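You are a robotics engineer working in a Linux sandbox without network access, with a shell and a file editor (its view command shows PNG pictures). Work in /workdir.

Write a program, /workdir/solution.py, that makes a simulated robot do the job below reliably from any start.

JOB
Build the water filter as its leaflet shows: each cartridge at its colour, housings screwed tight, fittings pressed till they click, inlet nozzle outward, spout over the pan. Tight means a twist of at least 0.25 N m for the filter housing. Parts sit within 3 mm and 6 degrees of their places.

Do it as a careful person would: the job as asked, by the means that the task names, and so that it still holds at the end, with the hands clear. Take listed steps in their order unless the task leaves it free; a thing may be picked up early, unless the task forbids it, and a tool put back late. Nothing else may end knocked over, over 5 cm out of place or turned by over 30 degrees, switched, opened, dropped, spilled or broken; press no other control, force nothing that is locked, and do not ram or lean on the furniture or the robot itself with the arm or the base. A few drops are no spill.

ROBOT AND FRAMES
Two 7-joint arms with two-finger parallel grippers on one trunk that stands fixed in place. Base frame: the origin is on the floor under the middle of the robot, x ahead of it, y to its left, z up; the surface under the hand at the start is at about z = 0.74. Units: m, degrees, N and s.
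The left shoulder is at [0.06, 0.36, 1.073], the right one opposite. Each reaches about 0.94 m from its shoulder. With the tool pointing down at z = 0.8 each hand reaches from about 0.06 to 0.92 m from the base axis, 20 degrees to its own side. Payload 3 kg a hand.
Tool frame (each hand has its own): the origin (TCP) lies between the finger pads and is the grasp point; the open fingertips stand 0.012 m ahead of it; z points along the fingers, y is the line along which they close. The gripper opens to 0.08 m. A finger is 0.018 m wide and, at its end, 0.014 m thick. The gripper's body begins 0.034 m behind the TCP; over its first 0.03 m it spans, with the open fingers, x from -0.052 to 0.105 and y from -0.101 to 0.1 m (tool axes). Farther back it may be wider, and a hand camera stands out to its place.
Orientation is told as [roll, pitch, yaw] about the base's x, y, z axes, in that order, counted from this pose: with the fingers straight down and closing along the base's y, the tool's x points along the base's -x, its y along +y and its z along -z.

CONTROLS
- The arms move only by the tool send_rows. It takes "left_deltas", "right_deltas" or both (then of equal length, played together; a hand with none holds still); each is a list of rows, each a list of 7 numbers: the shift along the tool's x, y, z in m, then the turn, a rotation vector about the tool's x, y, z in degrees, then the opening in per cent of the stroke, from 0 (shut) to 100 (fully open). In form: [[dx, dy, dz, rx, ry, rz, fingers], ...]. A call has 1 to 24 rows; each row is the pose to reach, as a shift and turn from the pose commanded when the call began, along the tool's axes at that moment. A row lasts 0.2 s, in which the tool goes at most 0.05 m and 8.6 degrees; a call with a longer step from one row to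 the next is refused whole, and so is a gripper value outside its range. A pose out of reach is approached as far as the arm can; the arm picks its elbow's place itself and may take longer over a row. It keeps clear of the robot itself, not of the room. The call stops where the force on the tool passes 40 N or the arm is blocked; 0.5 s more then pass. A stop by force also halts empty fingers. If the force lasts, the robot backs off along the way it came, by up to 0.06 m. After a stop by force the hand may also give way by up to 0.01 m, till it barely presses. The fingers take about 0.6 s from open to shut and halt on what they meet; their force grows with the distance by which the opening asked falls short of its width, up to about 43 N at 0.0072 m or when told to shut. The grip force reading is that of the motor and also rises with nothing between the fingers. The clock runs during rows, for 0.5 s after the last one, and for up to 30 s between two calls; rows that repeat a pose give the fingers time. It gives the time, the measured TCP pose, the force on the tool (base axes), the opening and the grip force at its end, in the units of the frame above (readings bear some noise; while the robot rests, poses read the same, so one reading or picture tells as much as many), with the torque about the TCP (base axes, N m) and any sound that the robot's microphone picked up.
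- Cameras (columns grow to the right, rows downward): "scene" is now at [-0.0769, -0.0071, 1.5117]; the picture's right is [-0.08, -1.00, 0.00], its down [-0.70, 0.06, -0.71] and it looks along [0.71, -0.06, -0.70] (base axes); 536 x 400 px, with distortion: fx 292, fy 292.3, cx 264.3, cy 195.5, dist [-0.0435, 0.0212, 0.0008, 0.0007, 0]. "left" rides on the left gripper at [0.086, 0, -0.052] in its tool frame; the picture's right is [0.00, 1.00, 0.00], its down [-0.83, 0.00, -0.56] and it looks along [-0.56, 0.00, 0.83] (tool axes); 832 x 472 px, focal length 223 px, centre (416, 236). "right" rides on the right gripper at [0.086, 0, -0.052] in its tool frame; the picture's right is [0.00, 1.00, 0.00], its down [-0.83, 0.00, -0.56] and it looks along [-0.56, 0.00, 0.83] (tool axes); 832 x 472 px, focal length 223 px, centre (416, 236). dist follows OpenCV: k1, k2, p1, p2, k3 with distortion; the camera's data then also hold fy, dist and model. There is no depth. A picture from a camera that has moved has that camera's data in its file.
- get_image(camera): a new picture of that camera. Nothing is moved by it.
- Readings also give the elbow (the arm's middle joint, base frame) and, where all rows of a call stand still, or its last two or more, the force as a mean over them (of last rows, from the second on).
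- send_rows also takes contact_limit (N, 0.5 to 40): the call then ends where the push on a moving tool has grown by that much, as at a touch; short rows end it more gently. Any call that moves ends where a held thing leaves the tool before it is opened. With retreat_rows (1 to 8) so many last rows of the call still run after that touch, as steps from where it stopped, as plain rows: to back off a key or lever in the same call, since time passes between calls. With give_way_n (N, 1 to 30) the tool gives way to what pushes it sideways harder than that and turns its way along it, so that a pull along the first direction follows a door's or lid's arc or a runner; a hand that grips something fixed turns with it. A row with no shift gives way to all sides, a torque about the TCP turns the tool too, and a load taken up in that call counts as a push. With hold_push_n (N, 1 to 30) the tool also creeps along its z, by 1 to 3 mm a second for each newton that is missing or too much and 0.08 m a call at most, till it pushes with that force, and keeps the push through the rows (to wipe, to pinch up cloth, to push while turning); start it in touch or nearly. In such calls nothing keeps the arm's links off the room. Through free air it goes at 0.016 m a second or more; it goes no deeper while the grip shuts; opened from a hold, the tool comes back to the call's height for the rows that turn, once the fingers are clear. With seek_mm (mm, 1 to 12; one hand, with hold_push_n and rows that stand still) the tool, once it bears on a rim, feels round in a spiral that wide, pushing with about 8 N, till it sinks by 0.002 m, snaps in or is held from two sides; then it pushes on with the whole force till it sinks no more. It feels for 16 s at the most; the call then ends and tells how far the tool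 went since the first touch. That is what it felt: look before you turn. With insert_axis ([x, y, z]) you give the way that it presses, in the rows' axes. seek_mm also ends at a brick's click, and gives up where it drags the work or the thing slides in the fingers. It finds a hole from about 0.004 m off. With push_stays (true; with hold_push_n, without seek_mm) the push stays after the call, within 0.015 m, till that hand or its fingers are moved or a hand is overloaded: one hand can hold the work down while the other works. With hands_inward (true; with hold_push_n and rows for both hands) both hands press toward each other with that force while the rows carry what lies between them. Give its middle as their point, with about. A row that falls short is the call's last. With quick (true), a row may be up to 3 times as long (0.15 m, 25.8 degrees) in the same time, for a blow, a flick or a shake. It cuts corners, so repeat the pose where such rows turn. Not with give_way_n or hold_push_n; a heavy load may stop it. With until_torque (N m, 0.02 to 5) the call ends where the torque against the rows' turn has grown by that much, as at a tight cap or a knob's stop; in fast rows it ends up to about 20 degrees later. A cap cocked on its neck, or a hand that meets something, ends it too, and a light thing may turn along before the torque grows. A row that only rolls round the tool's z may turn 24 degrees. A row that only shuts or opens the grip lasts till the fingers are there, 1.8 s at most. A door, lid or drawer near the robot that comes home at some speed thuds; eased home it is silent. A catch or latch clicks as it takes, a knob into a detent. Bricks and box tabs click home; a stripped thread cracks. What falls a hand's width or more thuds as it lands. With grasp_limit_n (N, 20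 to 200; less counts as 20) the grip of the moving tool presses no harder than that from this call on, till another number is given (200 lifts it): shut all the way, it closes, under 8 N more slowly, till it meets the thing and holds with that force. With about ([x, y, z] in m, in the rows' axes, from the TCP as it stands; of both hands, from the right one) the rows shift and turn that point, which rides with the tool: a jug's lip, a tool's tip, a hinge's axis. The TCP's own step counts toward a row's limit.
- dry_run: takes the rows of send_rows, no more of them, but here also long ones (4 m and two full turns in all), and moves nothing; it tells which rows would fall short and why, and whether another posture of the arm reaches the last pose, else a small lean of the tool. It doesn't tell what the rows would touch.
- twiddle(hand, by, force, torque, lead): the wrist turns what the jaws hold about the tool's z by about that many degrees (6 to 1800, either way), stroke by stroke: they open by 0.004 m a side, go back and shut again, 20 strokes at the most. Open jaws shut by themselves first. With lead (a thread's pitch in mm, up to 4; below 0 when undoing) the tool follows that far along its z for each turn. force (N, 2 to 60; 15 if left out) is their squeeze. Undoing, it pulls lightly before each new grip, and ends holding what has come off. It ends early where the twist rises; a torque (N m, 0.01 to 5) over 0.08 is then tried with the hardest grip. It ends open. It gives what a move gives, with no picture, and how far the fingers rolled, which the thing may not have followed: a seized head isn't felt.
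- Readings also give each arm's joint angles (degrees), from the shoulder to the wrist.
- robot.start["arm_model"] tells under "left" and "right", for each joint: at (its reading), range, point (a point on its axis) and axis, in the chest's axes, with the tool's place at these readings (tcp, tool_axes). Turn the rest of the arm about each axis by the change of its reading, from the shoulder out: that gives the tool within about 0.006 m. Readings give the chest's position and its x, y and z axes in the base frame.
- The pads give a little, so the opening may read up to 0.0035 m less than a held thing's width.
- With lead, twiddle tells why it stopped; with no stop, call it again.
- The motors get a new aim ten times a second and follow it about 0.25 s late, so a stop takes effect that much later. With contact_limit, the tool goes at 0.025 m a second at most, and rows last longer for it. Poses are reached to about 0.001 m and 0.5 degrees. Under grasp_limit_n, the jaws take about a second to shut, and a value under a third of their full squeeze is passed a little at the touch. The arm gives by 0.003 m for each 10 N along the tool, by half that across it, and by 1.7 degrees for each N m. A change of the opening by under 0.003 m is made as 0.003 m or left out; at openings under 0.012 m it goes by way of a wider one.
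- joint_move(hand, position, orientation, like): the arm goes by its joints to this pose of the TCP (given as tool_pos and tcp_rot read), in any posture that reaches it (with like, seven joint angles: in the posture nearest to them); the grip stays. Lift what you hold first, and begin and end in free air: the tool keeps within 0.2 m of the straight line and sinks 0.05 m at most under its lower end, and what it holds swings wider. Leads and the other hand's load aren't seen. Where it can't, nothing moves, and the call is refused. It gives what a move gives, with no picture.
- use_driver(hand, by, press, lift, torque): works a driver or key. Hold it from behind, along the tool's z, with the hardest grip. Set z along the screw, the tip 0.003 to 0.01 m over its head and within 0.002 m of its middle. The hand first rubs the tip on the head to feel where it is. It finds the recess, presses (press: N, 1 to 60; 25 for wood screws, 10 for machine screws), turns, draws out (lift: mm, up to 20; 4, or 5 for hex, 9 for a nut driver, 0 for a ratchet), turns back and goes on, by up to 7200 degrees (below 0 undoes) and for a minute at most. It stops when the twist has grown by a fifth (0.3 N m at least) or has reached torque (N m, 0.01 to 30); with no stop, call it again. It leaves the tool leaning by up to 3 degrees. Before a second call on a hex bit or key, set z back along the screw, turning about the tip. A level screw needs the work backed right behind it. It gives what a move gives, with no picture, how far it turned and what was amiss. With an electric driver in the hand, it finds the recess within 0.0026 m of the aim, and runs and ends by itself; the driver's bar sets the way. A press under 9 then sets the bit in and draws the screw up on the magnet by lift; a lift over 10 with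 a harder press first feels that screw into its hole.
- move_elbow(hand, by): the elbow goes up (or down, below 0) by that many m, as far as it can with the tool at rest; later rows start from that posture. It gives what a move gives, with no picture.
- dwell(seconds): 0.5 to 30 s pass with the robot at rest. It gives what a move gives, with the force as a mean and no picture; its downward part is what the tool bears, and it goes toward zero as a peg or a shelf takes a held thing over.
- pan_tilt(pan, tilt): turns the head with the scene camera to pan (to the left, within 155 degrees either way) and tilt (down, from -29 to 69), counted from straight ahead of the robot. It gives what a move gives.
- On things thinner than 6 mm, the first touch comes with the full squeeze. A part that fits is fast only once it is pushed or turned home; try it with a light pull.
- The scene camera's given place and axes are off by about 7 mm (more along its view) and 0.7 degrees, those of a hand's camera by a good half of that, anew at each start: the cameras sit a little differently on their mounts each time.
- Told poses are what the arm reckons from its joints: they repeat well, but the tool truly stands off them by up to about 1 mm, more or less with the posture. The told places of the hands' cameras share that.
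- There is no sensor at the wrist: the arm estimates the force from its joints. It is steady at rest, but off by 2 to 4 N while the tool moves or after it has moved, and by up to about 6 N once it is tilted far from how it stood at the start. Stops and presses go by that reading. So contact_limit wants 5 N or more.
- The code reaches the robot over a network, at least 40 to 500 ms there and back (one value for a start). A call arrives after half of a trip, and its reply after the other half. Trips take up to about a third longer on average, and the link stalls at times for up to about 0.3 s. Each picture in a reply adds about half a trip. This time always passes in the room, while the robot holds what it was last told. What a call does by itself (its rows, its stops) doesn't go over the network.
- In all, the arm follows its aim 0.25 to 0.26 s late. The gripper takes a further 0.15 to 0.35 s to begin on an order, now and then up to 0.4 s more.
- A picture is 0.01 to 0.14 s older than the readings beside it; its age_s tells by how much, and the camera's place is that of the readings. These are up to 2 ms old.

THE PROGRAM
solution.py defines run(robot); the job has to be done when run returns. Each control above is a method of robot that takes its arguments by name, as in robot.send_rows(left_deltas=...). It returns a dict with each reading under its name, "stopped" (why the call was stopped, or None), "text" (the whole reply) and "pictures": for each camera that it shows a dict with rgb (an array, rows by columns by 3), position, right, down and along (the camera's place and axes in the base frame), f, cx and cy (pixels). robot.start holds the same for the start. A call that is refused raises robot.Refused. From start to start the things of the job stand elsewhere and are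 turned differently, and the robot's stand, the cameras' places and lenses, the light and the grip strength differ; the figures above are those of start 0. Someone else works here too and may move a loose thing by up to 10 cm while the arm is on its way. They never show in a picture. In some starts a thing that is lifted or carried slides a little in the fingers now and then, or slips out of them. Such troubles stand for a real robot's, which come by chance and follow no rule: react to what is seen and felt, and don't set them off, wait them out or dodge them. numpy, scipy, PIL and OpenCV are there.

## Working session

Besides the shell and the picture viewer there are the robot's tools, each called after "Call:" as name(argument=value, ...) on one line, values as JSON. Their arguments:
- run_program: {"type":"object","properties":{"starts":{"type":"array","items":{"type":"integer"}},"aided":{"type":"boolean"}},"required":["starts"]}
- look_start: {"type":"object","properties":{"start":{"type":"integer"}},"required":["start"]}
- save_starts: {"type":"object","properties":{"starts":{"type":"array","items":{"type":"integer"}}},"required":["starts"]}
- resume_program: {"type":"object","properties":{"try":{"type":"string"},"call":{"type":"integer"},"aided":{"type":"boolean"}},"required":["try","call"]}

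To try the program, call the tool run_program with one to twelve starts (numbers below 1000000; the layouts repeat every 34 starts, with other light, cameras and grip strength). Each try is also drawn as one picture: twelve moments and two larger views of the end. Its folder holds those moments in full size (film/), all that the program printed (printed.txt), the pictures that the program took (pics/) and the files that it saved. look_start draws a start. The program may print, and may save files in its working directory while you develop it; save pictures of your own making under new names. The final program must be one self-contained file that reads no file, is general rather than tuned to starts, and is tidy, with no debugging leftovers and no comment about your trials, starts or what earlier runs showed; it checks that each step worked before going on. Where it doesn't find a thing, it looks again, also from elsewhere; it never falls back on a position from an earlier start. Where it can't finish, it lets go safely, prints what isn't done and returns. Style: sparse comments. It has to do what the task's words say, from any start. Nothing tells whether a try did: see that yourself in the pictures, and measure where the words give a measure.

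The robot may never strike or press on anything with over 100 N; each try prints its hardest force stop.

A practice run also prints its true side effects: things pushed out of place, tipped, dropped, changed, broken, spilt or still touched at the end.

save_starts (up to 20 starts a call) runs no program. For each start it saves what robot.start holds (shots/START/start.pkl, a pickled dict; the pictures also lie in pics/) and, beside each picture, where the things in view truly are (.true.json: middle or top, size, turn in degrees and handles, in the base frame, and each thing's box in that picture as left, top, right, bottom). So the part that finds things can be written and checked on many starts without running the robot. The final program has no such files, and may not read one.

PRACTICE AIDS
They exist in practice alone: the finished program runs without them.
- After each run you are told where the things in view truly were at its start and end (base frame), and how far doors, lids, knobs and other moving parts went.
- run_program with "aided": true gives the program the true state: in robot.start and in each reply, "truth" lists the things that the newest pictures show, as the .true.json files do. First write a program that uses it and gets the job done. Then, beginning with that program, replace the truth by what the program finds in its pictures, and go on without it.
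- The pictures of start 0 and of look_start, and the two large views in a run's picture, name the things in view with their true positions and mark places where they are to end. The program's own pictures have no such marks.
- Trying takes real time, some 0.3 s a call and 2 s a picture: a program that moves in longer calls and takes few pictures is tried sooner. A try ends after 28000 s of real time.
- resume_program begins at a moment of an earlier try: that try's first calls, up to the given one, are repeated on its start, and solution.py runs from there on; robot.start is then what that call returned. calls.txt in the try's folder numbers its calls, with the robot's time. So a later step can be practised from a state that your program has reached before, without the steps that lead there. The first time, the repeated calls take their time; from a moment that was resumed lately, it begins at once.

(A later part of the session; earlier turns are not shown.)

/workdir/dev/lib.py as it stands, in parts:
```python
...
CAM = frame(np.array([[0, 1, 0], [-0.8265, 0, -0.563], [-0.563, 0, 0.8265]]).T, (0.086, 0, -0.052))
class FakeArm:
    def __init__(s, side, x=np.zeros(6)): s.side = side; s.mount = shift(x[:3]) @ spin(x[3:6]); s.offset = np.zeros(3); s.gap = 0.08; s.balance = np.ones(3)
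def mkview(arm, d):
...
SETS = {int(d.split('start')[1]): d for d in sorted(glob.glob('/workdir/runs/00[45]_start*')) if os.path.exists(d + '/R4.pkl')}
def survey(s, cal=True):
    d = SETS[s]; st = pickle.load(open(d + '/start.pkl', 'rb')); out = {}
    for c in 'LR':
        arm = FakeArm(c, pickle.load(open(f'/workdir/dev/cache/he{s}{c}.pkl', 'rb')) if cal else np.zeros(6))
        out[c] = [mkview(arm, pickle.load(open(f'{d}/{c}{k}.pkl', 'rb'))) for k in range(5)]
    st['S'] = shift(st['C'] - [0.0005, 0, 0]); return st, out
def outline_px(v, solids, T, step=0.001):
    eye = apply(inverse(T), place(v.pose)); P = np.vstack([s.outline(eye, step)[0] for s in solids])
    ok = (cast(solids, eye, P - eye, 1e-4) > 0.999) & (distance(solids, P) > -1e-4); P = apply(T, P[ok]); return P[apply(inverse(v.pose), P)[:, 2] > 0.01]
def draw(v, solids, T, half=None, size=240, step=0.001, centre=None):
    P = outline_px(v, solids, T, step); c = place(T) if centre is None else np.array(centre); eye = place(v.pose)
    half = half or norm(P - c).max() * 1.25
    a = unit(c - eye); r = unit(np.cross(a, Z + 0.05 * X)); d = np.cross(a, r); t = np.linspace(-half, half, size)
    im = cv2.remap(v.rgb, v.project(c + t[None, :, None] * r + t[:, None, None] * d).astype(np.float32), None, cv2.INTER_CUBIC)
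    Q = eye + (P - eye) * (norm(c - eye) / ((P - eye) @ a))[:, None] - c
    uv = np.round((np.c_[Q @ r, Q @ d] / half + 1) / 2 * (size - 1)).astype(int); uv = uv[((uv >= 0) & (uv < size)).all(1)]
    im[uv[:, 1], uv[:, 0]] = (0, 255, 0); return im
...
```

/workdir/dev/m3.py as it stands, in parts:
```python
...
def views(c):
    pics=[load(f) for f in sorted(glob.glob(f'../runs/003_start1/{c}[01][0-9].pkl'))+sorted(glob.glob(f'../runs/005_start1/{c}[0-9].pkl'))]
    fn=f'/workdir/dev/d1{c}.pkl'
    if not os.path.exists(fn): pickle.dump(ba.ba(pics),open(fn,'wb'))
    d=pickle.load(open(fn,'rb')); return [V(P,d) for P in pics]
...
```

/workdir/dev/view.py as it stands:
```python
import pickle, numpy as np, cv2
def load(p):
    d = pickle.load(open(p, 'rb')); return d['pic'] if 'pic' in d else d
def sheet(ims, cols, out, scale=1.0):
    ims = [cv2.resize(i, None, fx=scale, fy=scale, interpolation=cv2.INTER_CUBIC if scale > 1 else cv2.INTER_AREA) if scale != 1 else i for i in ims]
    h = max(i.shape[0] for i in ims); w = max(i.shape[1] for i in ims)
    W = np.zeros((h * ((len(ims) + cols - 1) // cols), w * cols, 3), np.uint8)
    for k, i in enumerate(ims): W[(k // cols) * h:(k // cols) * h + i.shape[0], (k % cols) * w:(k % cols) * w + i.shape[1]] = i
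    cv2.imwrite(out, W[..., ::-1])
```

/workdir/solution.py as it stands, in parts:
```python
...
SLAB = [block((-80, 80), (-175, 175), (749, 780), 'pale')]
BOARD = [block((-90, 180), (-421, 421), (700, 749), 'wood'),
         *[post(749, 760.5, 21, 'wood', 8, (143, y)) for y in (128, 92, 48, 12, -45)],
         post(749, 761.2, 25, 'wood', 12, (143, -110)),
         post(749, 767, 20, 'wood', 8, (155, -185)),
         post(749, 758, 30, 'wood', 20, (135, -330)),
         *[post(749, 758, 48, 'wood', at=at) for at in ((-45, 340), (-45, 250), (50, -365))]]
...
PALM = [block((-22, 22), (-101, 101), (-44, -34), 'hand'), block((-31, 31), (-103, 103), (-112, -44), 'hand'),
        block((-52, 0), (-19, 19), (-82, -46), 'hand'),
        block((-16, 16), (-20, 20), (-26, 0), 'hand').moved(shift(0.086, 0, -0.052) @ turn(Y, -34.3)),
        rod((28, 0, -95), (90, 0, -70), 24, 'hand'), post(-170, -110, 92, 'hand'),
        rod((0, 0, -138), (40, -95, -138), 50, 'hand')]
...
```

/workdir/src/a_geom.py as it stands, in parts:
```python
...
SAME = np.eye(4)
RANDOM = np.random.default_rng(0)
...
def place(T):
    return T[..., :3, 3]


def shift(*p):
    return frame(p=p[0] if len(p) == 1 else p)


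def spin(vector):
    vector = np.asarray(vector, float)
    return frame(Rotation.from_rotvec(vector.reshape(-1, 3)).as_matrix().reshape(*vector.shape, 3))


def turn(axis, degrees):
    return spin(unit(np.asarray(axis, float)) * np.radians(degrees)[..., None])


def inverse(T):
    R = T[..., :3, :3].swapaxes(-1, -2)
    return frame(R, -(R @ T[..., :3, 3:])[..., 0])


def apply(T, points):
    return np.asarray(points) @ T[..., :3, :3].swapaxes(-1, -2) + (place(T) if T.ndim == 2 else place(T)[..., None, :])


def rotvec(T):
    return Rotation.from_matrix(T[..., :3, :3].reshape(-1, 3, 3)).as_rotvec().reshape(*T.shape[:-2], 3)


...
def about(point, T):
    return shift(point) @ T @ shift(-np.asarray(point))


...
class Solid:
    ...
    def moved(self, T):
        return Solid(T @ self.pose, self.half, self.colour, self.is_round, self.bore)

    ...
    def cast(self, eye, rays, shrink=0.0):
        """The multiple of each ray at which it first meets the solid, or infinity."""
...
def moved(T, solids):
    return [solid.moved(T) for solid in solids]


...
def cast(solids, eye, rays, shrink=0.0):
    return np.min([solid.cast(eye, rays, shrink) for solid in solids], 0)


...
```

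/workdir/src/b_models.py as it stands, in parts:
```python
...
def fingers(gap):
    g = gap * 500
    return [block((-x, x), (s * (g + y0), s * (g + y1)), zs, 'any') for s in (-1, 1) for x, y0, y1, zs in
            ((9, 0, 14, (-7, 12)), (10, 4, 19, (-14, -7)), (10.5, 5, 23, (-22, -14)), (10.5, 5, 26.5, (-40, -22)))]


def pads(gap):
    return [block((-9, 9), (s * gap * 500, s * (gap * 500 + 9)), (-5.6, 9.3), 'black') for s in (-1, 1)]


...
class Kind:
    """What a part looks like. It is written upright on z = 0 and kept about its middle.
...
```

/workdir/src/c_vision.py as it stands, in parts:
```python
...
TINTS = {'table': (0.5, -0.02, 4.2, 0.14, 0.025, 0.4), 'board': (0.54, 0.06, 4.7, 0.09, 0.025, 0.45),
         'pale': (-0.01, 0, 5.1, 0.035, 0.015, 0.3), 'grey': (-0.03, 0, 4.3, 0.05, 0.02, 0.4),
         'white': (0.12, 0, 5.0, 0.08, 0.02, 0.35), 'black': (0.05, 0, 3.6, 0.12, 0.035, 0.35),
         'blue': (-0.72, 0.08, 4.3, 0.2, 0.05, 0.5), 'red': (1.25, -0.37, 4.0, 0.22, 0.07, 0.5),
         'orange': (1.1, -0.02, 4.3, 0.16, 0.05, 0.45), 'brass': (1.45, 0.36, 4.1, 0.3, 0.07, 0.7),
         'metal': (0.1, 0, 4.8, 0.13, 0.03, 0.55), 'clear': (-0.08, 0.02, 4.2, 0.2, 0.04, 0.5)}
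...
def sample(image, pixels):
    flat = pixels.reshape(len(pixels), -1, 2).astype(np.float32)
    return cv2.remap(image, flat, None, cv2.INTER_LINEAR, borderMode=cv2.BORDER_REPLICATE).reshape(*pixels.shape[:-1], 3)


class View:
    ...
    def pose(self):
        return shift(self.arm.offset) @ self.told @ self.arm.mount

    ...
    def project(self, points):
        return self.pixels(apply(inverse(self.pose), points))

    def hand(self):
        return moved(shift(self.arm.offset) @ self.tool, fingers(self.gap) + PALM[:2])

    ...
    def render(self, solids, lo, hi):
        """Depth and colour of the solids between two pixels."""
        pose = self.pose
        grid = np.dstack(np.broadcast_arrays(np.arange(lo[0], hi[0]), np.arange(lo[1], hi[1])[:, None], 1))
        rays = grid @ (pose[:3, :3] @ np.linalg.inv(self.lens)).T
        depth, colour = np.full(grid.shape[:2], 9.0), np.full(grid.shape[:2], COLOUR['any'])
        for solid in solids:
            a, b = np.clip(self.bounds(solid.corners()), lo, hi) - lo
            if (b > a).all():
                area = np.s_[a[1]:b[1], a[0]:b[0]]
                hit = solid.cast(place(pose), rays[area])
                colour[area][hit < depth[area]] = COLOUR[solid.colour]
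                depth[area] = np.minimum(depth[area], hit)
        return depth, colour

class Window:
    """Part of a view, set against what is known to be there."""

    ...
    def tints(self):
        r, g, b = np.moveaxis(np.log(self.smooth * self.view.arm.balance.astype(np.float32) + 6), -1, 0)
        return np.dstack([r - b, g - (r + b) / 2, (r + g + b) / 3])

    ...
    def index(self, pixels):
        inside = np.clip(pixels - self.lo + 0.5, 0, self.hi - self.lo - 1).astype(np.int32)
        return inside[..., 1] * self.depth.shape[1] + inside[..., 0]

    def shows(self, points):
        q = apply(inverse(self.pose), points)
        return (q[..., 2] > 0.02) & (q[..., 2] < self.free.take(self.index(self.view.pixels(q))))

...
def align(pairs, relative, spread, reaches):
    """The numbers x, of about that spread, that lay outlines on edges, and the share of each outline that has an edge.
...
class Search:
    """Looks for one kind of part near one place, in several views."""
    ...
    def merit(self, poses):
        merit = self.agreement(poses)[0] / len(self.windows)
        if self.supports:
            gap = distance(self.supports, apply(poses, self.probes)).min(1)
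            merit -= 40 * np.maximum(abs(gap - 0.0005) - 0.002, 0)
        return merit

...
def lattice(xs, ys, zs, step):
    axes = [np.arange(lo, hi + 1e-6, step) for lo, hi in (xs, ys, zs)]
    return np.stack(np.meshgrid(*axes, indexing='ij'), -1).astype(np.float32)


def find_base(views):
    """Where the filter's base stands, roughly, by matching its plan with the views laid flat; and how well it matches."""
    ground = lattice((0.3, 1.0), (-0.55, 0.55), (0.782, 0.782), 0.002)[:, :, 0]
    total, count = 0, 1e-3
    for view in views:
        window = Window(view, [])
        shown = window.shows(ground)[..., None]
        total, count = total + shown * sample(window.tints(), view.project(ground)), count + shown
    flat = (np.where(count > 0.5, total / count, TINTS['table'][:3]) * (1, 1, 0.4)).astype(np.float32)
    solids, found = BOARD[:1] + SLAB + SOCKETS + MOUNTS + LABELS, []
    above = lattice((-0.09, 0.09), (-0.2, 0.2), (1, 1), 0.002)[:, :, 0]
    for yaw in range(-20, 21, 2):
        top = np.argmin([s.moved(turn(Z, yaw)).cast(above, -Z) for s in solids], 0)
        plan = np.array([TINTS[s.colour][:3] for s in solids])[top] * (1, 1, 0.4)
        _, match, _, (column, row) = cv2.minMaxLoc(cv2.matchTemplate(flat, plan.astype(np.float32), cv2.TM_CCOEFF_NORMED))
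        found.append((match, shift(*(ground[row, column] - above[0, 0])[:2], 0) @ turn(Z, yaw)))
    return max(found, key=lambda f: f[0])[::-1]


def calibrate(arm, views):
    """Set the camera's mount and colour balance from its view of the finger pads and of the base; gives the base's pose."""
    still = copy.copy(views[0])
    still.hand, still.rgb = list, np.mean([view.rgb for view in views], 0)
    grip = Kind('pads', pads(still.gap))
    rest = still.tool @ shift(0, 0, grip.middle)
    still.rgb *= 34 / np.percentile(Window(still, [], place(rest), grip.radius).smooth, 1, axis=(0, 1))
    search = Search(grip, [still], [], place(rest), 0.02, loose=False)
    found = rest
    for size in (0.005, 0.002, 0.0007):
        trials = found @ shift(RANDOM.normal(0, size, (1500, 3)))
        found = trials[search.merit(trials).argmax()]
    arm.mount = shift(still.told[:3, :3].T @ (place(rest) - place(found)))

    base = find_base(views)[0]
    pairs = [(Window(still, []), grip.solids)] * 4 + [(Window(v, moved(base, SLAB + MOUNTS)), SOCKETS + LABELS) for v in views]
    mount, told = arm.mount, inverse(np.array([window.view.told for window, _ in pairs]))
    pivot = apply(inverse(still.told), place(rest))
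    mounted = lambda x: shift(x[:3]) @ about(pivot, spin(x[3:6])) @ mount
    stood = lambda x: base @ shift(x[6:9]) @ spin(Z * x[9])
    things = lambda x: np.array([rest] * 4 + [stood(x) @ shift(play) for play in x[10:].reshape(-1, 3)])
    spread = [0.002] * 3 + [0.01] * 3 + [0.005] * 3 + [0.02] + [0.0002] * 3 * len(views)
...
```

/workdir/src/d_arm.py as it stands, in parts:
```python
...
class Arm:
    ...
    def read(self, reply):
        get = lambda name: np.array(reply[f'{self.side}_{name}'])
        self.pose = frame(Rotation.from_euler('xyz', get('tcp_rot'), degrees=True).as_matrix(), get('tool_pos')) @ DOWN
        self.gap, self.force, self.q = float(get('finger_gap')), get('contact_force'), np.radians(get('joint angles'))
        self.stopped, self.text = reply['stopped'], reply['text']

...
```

View /tmp/a.png

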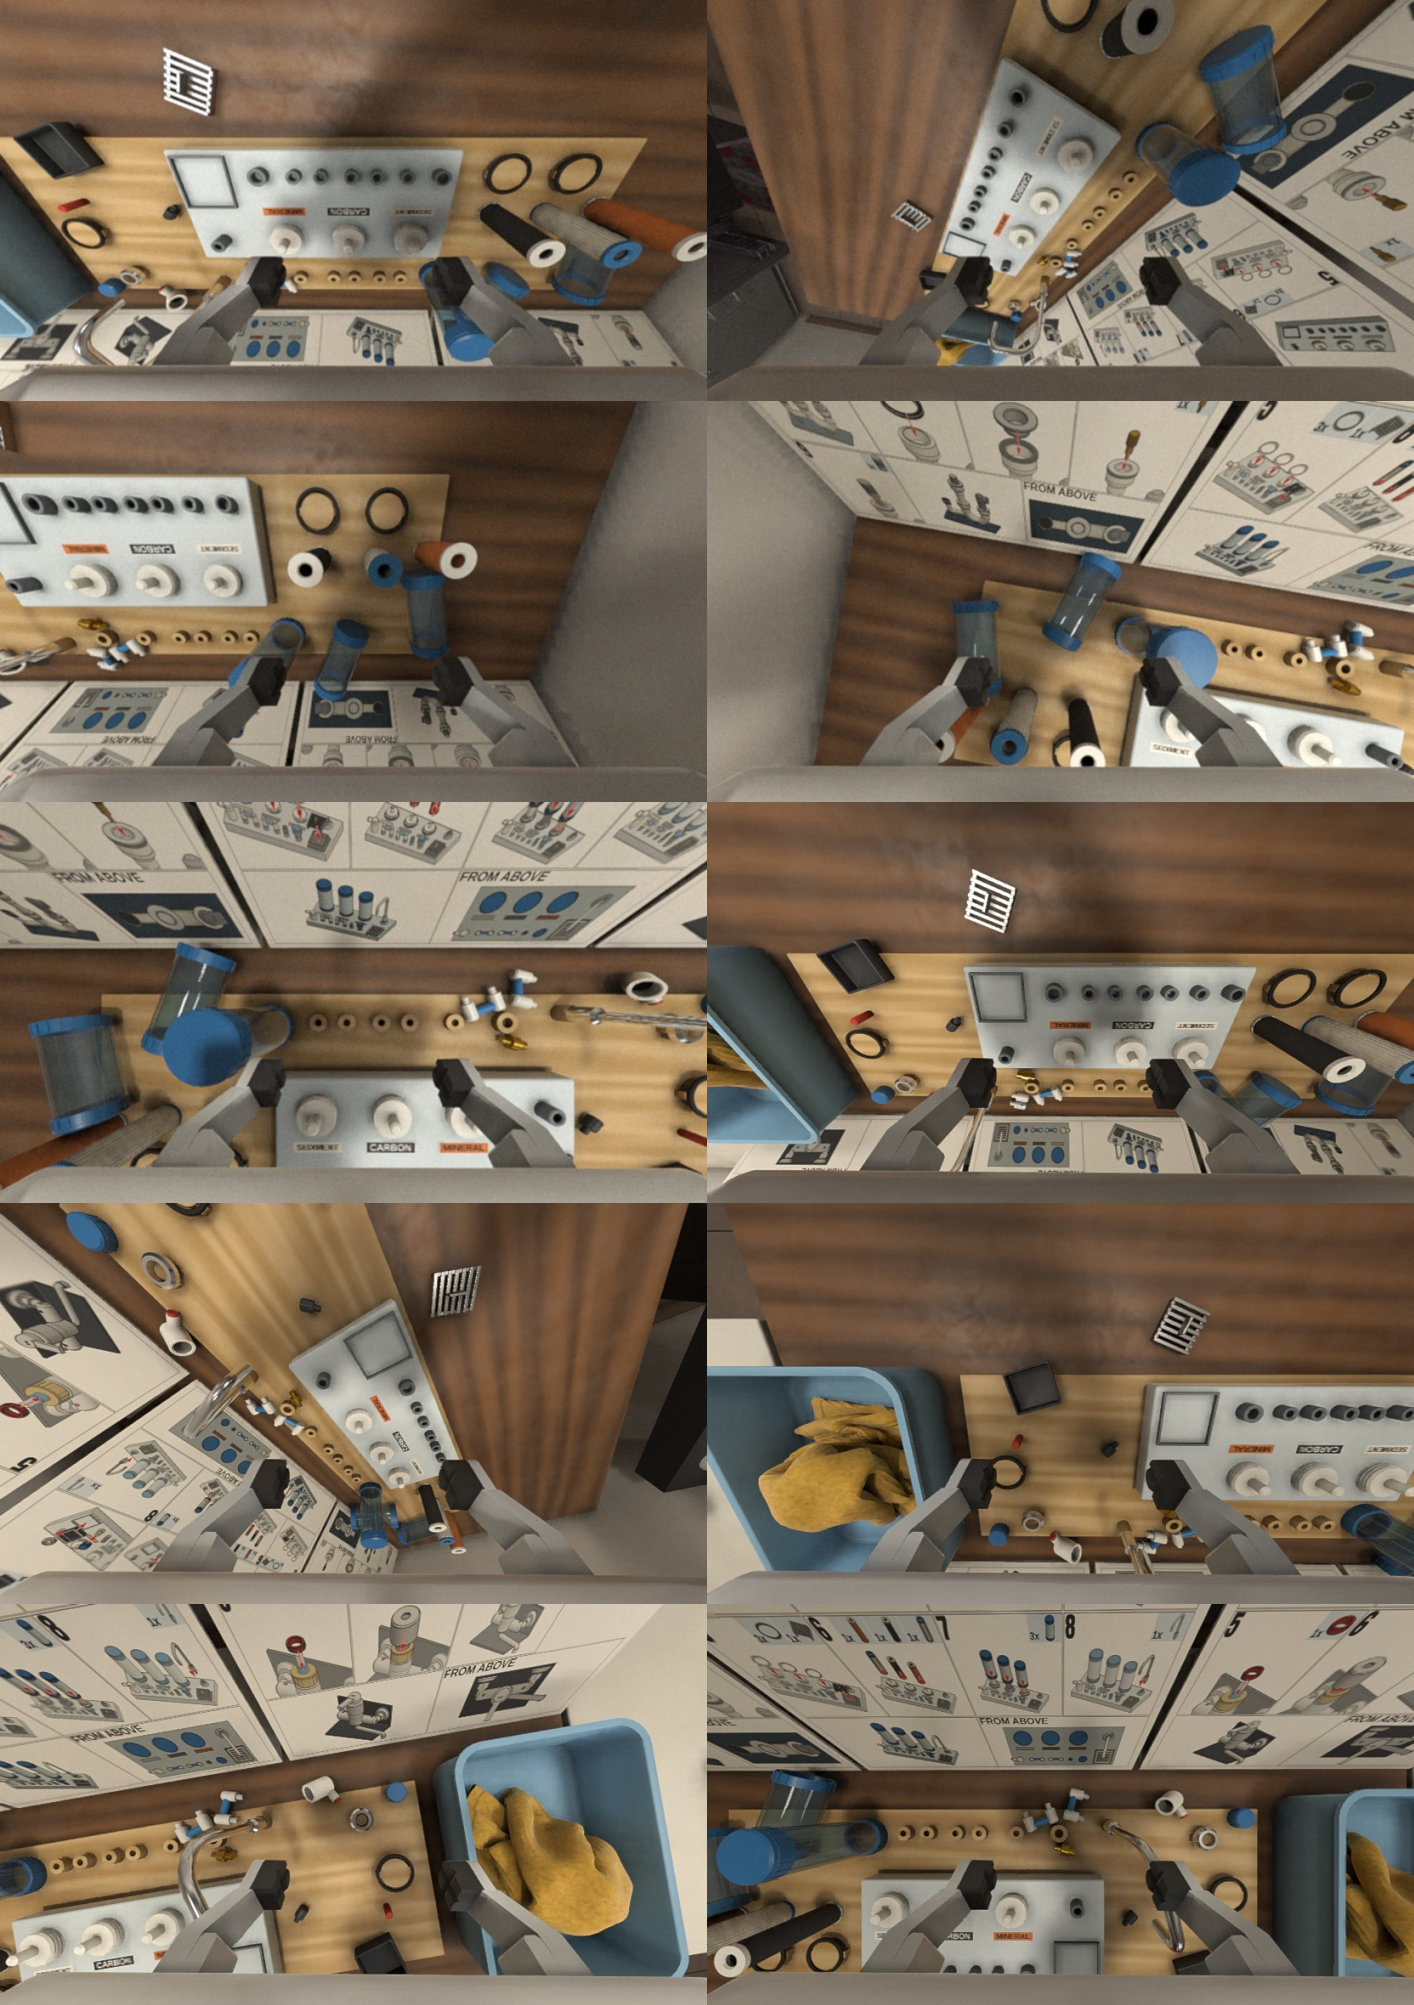

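```bash
cd /workdir && python - <<'E'
import re
p='src/c_vision.py'; s=open(p).read()
s=s.replace("return shift(self.arm.offset) @ self.told @ self.arm.mount","return self.arm.anchor @ self.told @ self.arm.mount")
s=s.replace("return moved(shift(self.arm.offset) @ self.tool, fingers(self.gap) + PALM[:2])","return moved(self.arm.anchor @ self.tool, fingers(self.gap) + PALM[:2])")
s=s.replace("        return depth, colour\n\nclass Window","        return depth, colour\n\n\nclass Window")
open(p,'w').write(s)
p='dev/lib.py'; s=open(p).read()
s=s.replace("s.offset = np.zeros(3)","s.anchor = SAME")
open(p,'w').write(s)
E
cat > /tmp/t.py <<'E'
import sys; sys.path.insert(0,'/workdir/dev')
from lib import *
ims=[]
for s in (0,2,8):
    st,V=survey(s)
    for c in 'LR':
        im=np.mean([v.rgb for v in V[c]],0).astype(np.uint8)
        ims.append(np.hstack([im[280:380,255:355],im[280:380,475:575]]))
sheet([np.clip(i*2.0,0,255).astype(np.uint8) for i in ims],2,'/tmp/a.png',3.5)
E
python /tmp/t.py
```

```text
(no output)
```

View /tmp/a.png

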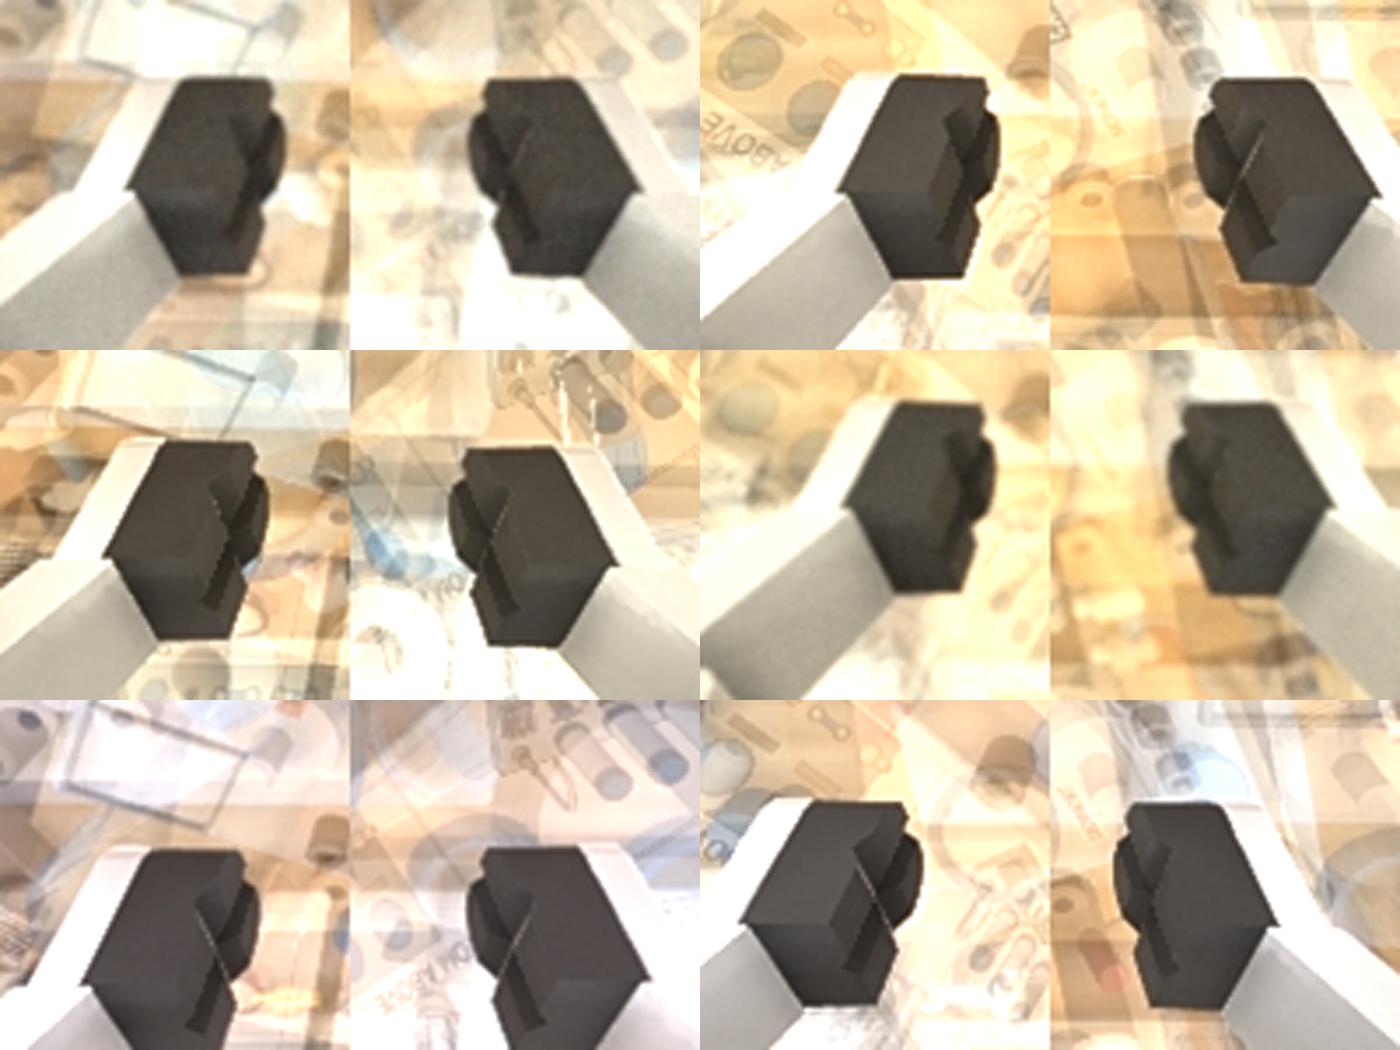

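```bash
cd /workdir && python - <<'E'
p='src/b_models.py'; s=open(p).read()
s=s.replace("(-5.6, 9.3), 'black')","(-6.2, 8.7), 'black')")
open(p,'w').write(s)
E
cat > /tmp/t.py <<'E'
import sys; sys.path.insert(0,'/workdir/dev')
from lib import *
ims=[]
for s in SETS:
    st,V=survey(s,False)
    for c in 'LR':
        vs=V[c]; arm=vs[0].arm; t=time.time()
        base,e=calibrate(arm,vs)
        ba=FakeArm(c,pickle.load(open(f'/workdir/dev/cache/he{s}{c}.pkl','rb')))
        tcp=apply(inverse(CAM),np.zeros(3))
        d=CAM[:3,:3]@(apply(inverse(arm.mount),tcp)-apply(inverse(ba.mount),tcp))
        print(s,c,'base err',((place(base)-place(st['S']))*1e3).round(1),'yaw %.2f'%np.degrees(rotvec(base)[2]),'e %.2f'%e,'vsBA',(d*1e3).round(1),np.degrees(rotvec(arm.mount@inverse(ba.mount))).round(2),'%.1fs'%(time.time()-t))
        v=copy.copy(vs[0]); v.rgb=np.clip(np.mean([u.rgb for u in vs],0)*2,0,255).astype(np.uint8)
        im=cv2.resize(v.rgb,None,fx=3,fy=3,interpolation=cv2.INTER_CUBIC)
        uv=np.round((v.project(outline_px(v,pads(0.08),v.tool,0.0005))+0.5)*3-0.5).astype(int); im[uv[:,1],uv[:,0]]=(0,255,0)
        ims.append(np.hstack([im[290*3:378*3,275*3:345*3],im[290*3:378*3,485*3:555*3]]))
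sheet(ims,4,'/tmp/a.png')
E
python /tmp/t.py
```

```text
2 L base err [0.6 1.4 0.9] yaw 0.04 e 0.69 vsBA [ 0.2 -0.2  0.2] [ 0.03  0.02 -0.02] 1.1s
2 R base err [-0.2 -0.9 -1.7] yaw -0.07 e 0.55 vsBA [-2.2 -0.6 -2. ] [-0.63 -0.31  0.1 ] 1.1s
3 L base err [-0.   0.4  0.5] yaw -0.03 e 0.67 vsBA [-0.4 -0.1  1.2] [-0.05  0.04  0.04] 1.1s
3 R base err [2.4 0.2 0.9] yaw 0.08 e 0.70 vsBA [-0.4  0.2  2.8] [-0.04  0.04 -0.12] 1.1s
0 L base err [0.4 0.6 1.6] yaw -0.04 e 0.61 vsBA [-0.3 -0.2  1.4] [-0.14  0.04  0.13] 1.2s
0 R base err [ 0.8 -1.6 -0.3] yaw 0.02 e 0.68 vsBA [-0.4  0.   1. ] [-0.05  0.11 -0.05] 1.2s
1 L base err [0.3 0.1 1.1] yaw -0.07 e 0.66 vsBA [ 0.  -0.   0.7] [0.02 0.02 0.02] 1.2s
1 R base err [-0.   0.8  0.3] yaw 0.08 e 0.68 vsBA [ 0.3 -0.3  0.1] [ 0.01 -0.06  0.03] 1.2s
10 L base err [1.7 1.4 1. ] yaw 0.09 e 0.66 vsBA [-0.1 -0.3  1.7] [ 0.04  0.02 -0.01] 1.2s
10 R base err [ 0.4 -0.9 -0.3] yaw 0.05 e 0.65 vsBA [ 0.6 -0.1  1.2] [ 0.13 -0.05 -0.1 ] 1.2s
14 L base err [-0.2  0.5  1.2] yaw 0.02 e 0.69 vsBA [-0.4 -0.4  1.1] [-0.09 -0.01  0.06] 1.2s
14 R base err [ 1.4 -0.5 -0.7] yaw 0.06 e 0.67 vsBA [ 0.3 -0.3  1.1] [ 0.   -0.01  0.01] 1.2s
15 L base err [0.2 0.4 1.1] yaw -0.03 e 0.68 vsBA [-0.  -0.3  1.5] [0.05 0.03 0.05] 1.2s
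15 R base err [ 0.5 -1.3  0.1] yaw 0.00 e 0.68 vsBA [ 0. -0.  1.] [ 0.01  0.06 -0.03] 1.2s
4 L base err [-0.4 -1.   0.9] yaw -0.11 e 0.62 vsBA [ 0.  -0.3  0.7] [-0.01 -0.    0.  ] 1.2s
4 R base err [-0.   1.2 -1.2] yaw 0.09 e 0.69 vsBA [-0.7 -0.6  1.5] [-0.08 -0.04  0.06] 1.2s
5 L base err [0.3 0.1 0.6] yaw -0.06 e 0.71 vsBA [ 0.3 -0.3  0.8] [0.08 0.01 0.01] 1.2s
5 R base err [-1.  -0.4 -0.2] yaw 0.05 e 0.62 vsBA [0.1 0.2 2. ] [ 0.23  0.03 -0.11] 1.2s
8 L base err [0.1 0.3 0.4] yaw 0.02 e 0.67 vsBA [ 0.4 -0.3 -0.2] [ 0.13  0.02 -0.1 ] 1.2s
8 R base err [-1.4  0.3 -0.3] yaw -0.03 e 0.69 vsBA [-0.   0.1  1.7] [ 0.05  0.06 -0.04] 1.2s
```

View /tmp/a.png

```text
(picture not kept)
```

```bash
cd /workdir && sed -i "s/(-6.2, 8.7), 'black')/(-5.2, 8.9), 'black')/" src/b_models.py && python /tmp/t.py
```

```text
2 L base err [ 0.7  1.3 -0.1] yaw 0.06 e 0.70 vsBA [ 0.3 -0.2 -0.7] [-0.    0.03 -0.05] 1.2s
2 R base err [ 0.1 -0.7 -2.8] yaw -0.14 e 0.55 vsBA [-2.4 -0.7 -3.3] [-0.88 -0.33  0.19] 1.1s
3 L base err [ 0.2  0.2 -0.3] yaw 0.01 e 0.69 vsBA [-0.1 -0.1  0.4] [-0.06  0.04 -0.02] 1.1s
3 R base err [ 2.5  0.3 -0. ] yaw 0.04 e 0.70 vsBA [-0.3  0.2  1.8] [-0.1   0.03 -0.09] 1.1s
0 L base err [0.6 0.4 0.6] yaw -0.01 e 0.62 vsBA [-0.1 -0.3  0.3] [-0.17  0.02  0.09] 1.1s
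0 R base err [ 0.9 -1.5 -1.6] yaw 0.03 e 0.68 vsBA [-0.  -0.1  0.1] [-0.01  0.06 -0.08] 1.1s
1 L base err [0.4 0.  0.2] yaw -0.04 e 0.67 vsBA [ 0.2 -0.  -0.3] [-0.01  0.02 -0.  ] 1.2s
1 R base err [ 0.1  0.9 -0.6] yaw 0.06 e 0.70 vsBA [ 0.4 -0.3 -0.8] [-0.03 -0.06  0.05] 1.2s
10 L base err [1.7 1.3 0. ] yaw 0.07 e 0.67 vsBA [-0.1 -0.3  0.7] [-0.05  0.    0.  ] 1.2s
10 R base err [ 0.5 -0.8 -1.4] yaw -0.01 e 0.65 vsBA [ 0.6 -0.1  0.2] [ 0.06 -0.07 -0.04] 1.2s
14 L base err [0.  0.4 0.3] yaw 0.03 e 0.70 vsBA [-0.1 -0.4  0.3] [-0.1  -0.01  0.05] 1.2s
14 R base err [ 1.5 -0.4 -1.6] yaw 0.03 e 0.68 vsBA [ 0.3 -0.3  0.1] [-0.06 -0.01  0.04] 1.3s
15 L base err [0.3 0.3 0.1] yaw -0.01 e 0.70 vsBA [ 0.1 -0.3  0.6] [-0.    0.03  0.02] 1.3s
15 R base err [ 0.6 -1.2 -0.8] yaw -0.02 e 0.70 vsBA [ 0.1 -0.   0.1] [-0.05  0.06  0.01] 1.3s
4 L base err [-0.3 -1.1 -0. ] yaw -0.10 e 0.63 vsBA [ 0.1 -0.3 -0.3] [-0.07 -0.01 -0.01] 1.3s
4 R base err [ 0.   1.3 -2.2] yaw 0.13 e 0.72 vsBA [-0.5 -0.6  0.6] [-0.09 -0.03  0.05] 1.3s
5 L base err [ 0.5  0.1 -0.3] yaw -0.05 e 0.72 vsBA [ 0.5 -0.3 -0.1] [ 0.06  0.   -0.  ] 1.3s
5 R base err [-0.9 -0.3 -1.1] yaw 0.01 e 0.63 vsBA [0.2 0.2 1.1] [ 0.17  0.03 -0.09] 1.3s
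8 L base err [ 0.2  0.2 -0.6] yaw 0.01 e 0.67 vsBA [ 0.6 -0.3 -1.1] [ 0.13  0.02 -0.09] 1.3s
8 R base err [-1.1  0.4 -1.3] yaw -0.09 e 0.68 vsBA [0.2 0.1 0.8] [0.03 0.06 0.01] 1.3s
```

```bash
cd /workdir && python - <<'E'
p='src/c_vision.py'; s=open(p).read()
a=s.index("def find_base(views):")
s=s[:a]+'''def find_base(views):
    """Where the filter's base stands, roughly, by matching its plan with the views laid flat; and how well it matches."""
    ground = lattice((0.25, 1.05), (-0.6, 0.6), (0.782, 0.782), 0.002)[:, :, 0]
    total, count = 0, 1e-3
    for view in views:
        window, points = Window(view, []), apply(view.arm.anchor, ground)
        shown = window.shows(points)[..., None]
        total, count = total + shown * sample(window.tints(), view.project(points)), count + shown
    flat = (np.where(count > 0.5, total / count, TINTS['table'][:3]) * (1, 1, 0.4)).astype(np.float32)
    solids, found = BOARD[:1] + SLAB + SOCKETS + MOUNTS + LABELS, []
    above = lattice((-0.09, 0.09), (-0.2, 0.2), (1, 1), 0.002)[:, :, 0]
    for yaw in range(-20, 21, 2):
        top = np.argmin([s.moved(turn(Z, yaw)).cast(above, -Z) for s in solids], 0)
        plan = np.array([TINTS[s.colour][:3] for s in solids])[top] * (1, 1, 0.4)
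        _, match, _, (column, row) = cv2.minMaxLoc(cv2.matchTemplate(flat, plan.astype(np.float32), cv2.TM_CCOEFF_NORMED))
        found.append((shift(*(ground[row, column] - above[0, 0])[:2], 0) @ turn(Z, yaw), match))
    return max(found, key=lambda f: f[1])


def calibrate(arm, views):
    """Set the camera's mount, its colour balance and the arm's anchor from views of the finger pads and of the base.

    It gives the share of their outlines that lie on edges.
    """
    still = copy.copy(views[0])
    still.hand, still.rgb = list, np.mean([view.rgb for view in views], 0)
    grip = Kind('pads', pads(still.gap))
    rest = still.tool @ shift(0, 0, grip.middle)
    found = arm.anchor @ rest
    still.rgb *= 34 / np.percentile(Window(still, [], place(found), grip.radius).smooth, 1, axis=(0, 1))
    search = Search(grip, [still], [], place(found), 0.02, loose=False)
    for size in (0.005, 0.002, 0.0007):
        trials = found @ shift(RANDOM.normal(0, size, (1500, 3)))
        found = trials[search.merit(trials).argmax()]
    pivot = apply(inverse(still.told), place(rest))
    centred = shift(pivot - apply(inverse(still.pose), place(found)))
    told, fits = inverse(np.array([still.told] * 4 + [view.told for view in views])), []
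    for nod in (0, -1, 1):
        mount = arm.mount = about(pivot, turn(X, nod)) @ centred
        base = find_base(views)[0]
        arm.anchor = inverse(base)
        pairs = [(Window(still, []), grip.solids)] * 4 + [(Window(v, SLAB + MOUNTS), SOCKETS + LABELS) for v in views]
        mounted = lambda x: shift(x[:3]) @ about(pivot, spin(x[3:6])) @ mount
        stood = lambda x: base @ shift(x[6:9]) @ spin(Z * x[9])
        things = lambda x: np.array([rest] * 4 + [stood(x) @ shift(play) for play in x[10:].reshape(-1, 3)])
        spread = [0.002] * 3 + [0.012] * 3 + [0.005] * 3 + [0.02] + [0.0002] * 3 * len(views)
        x, edges = align(pairs, lambda x: inverse(mounted(x)) @ told @ things(x), spread, (6, 5, 4, 3, 3, 2, 2, 1.5, 1.5))
        fits.append((edges.mean(), mounted(x), inverse(stood(x))))
    share, arm.mount, arm.anchor = max(fits, key=lambda fit: fit[0])

    bare = lattice((-0.035, -0.012), (-0.07, 0.15), (0.785, 0.785), 0.005).reshape(-1, 3)
    pale = np.vstack([sample(w.smooth, w.view.project(bare))[w.shows(bare)] for w, _ in pairs[4:]])
    arm.balance = 1 / np.median(pale / pale.mean(1, keepdims=True), 0)
    return share
'''
open(p,'w').write(s)
E
cat >> dev/lib.py <<'E'
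def calibrated(s):
    """survey s in the station frame, cached"""
    st, V = survey(s, False)
    for c in 'LR':
        f = f'/workdir/dev/cache/cal{s}{c}.pkl'; arm = V[c][0].arm
        if not os.path.exists(f):
            calibrate(arm, V[c]); pickle.dump((arm.mount, arm.anchor, arm.balance), open(f, 'wb'))
        arm.mount, arm.anchor, arm.balance = pickle.load(open(f, 'rb'))
    for t in st['truth']: t['p'] = np.array(t['centre']) - place(st['S'])
    return st, V['L'] + V['R']
E
cat > /tmp/t.py <<'E'
import sys; sys.path.insert(0,'/workdir/dev')
from lib import *
for s in SETS:
    st,V=survey(s,False)
    for c in 'LR':
        vs=V[c]; arm=vs[0].arm; t=time.time()
        e=calibrate(arm,vs); base=inverse(arm.anchor)
        pickle.dump((arm.mount, arm.anchor, arm.balance), open(f'/workdir/dev/cache/cal{s}{c}.pkl', 'wb'))
        ba=FakeArm(c,pickle.load(open(f'/workdir/dev/cache/he{s}{c}.pkl','rb')))
        tcp=apply(inverse(CAM),np.zeros(3))
        d=CAM[:3,:3]@(apply(inverse(arm.mount),tcp)-apply(inverse(ba.mount),tcp))
        print(s,c,'base err',((place(base)-place(st['S']))*1e3).round(1),'yaw %.2f'%np.degrees(rotvec(base)[2]),'e %.2f'%e,'vsBA',(d*1e3).round(1),np.degrees(rotvec(arm.mount@inverse(ba.mount))).round(2),np.degrees(rotvec(arm.mount)).round(2),'%.1fs'%(time.time()-t))
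E
python /tmp/t.py
```

```text
2 L base err [ 0.7  1.3 -0.1] yaw 0.06 e 0.70 vsBA [ 0.3 -0.2 -0.7] [ 0.    0.04 -0.05] [-0.27 -0.09 -0.47] 4.1s
2 R base err [ 0.1 -0.7 -2.8] yaw -0.14 e 0.55 vsBA [-2.4 -0.7 -3.3] [-0.88 -0.32  0.19] [-0.41 -0.67  0.19] 4.0s
3 L base err [ 0.2  0.2 -0.3] yaw 0.01 e 0.69 vsBA [-0.1 -0.1  0.4] [-0.06  0.04 -0.02] [-0.26  0.03  0.19] 4.0s
3 R base err [2.5 0.3 0. ] yaw 0.04 e 0.71 vsBA [-0.3  0.2  1.8] [-0.1   0.03 -0.09] [-0.44  0.26  0.19] 4.0s
0 L base err [0.6 0.5 0.6] yaw -0.01 e 0.62 vsBA [-0.1 -0.3  0.3] [-0.17  0.02  0.09] [ 0.01 -0.05  0.03] 4.1s
0 R base err [ 1.  -1.5 -1.5] yaw 0.05 e 0.69 vsBA [-0.1 -0.1  0.2] [-0.04  0.06 -0.09] [-0.17 -0.37 -0.15] 4.1s
1 L base err [0.4 0.  0.2] yaw -0.04 e 0.67 vsBA [ 0.2 -0.  -0.3] [-0.01  0.01 -0.  ] [0.03 0.54 0.09] 4.1s
1 R base err [ 0.1  0.9 -0.6] yaw 0.05 e 0.70 vsBA [ 0.4 -0.3 -0.8] [-0.03 -0.06  0.06] [0.09 0.03 0.26] 3.9s
10 L base err [1.7 1.3 0. ] yaw 0.07 e 0.67 vsBA [-0.1 -0.3  0.7] [-0.05  0.    0.  ] [ 0.03 -0.24 -0.18] 4.0s
10 R base err [ 0.5 -0.8 -1.2] yaw 0.00 e 0.66 vsBA [ 0.6 -0.1  0.2] [ 0.04 -0.04 -0.04] [-0.1  -0.2   0.23] 4.0s
14 L base err [0.  0.4 0.3] yaw 0.03 e 0.70 vsBA [-0.1 -0.4  0.3] [-0.1  -0.01  0.05] [-0.33  0.1  -0.03] 4.2s
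14 R base err [ 1.5 -0.4 -1.6] yaw 0.04 e 0.68 vsBA [ 0.3 -0.3  0.1] [-0.06 -0.01  0.04] [ 0.43 -0.11  0.3 ] 4.0s
15 L base err [0.3 0.3 0.1] yaw -0.01 e 0.70 vsBA [ 0.1 -0.3  0.6] [-0.    0.02  0.02] [-0.1  -0.25  0.22] 3.9s
15 R base err [ 0.6 -1.2 -0.8] yaw -0.02 e 0.70 vsBA [ 0.1 -0.   0.1] [-0.06  0.07 -0.  ] [ 0.06  0.31 -0.14] 3.9s
4 L base err [-0.3 -1.1 -0. ] yaw -0.10 e 0.63 vsBA [ 0.1 -0.3 -0.3] [-0.08 -0.02 -0.01] [-0.06 -0.27  0.58] 3.9s
4 R base err [ 0.   1.3 -2.2] yaw 0.13 e 0.72 vsBA [-0.5 -0.6  0.6] [-0.09 -0.03  0.05] [-0.04  0.36 -0.22] 4.1s
5 L base err [ 0.5  0.1 -0.3] yaw -0.05 e 0.72 vsBA [ 0.5 -0.3 -0.1] [ 0.06  0.   -0.  ] [ 0.18 -0.4   0.16] 4.1s
5 R base err [-0.9 -0.3 -1.1] yaw 0.02 e 0.64 vsBA [0.2 0.2 1.1] [ 0.16  0.04 -0.09] [ 0.15  0.02 -0.22] 4.1s
8 L base err [ 0.2  0.2 -0.6] yaw 0.02 e 0.67 vsBA [ 0.6 -0.3 -1.1] [ 0.13  0.02 -0.08] [ 0.25  0.3  -0.05] 4.0s
8 R base err [-1.2  0.4 -1.1] yaw -0.07 e 0.70 vsBA [0.2 0.1 0.8] [ 0.01  0.07 -0.  ] [-0.22 -0.19 -0.05] 4.0s
```

```bash
cd /workdir && cat > /tmp/t.py <<'E'
import sys; sys.path.insert(0,'/workdir/dev')
from lib import *
st,V=calibrated(2)
ims=[draw(v,SOCKETS+LABELS+MOUNTS,SAME,0.17,520,0.002,centre=(0,0,0.78)) for v in V[5:]]
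sheet(ims,3,'/tmp/a.png')
E
python /tmp/t.py; grep -i -E "stop|side|push" runs/004_start2/calls.txt | head
```

```text
(no output)
```

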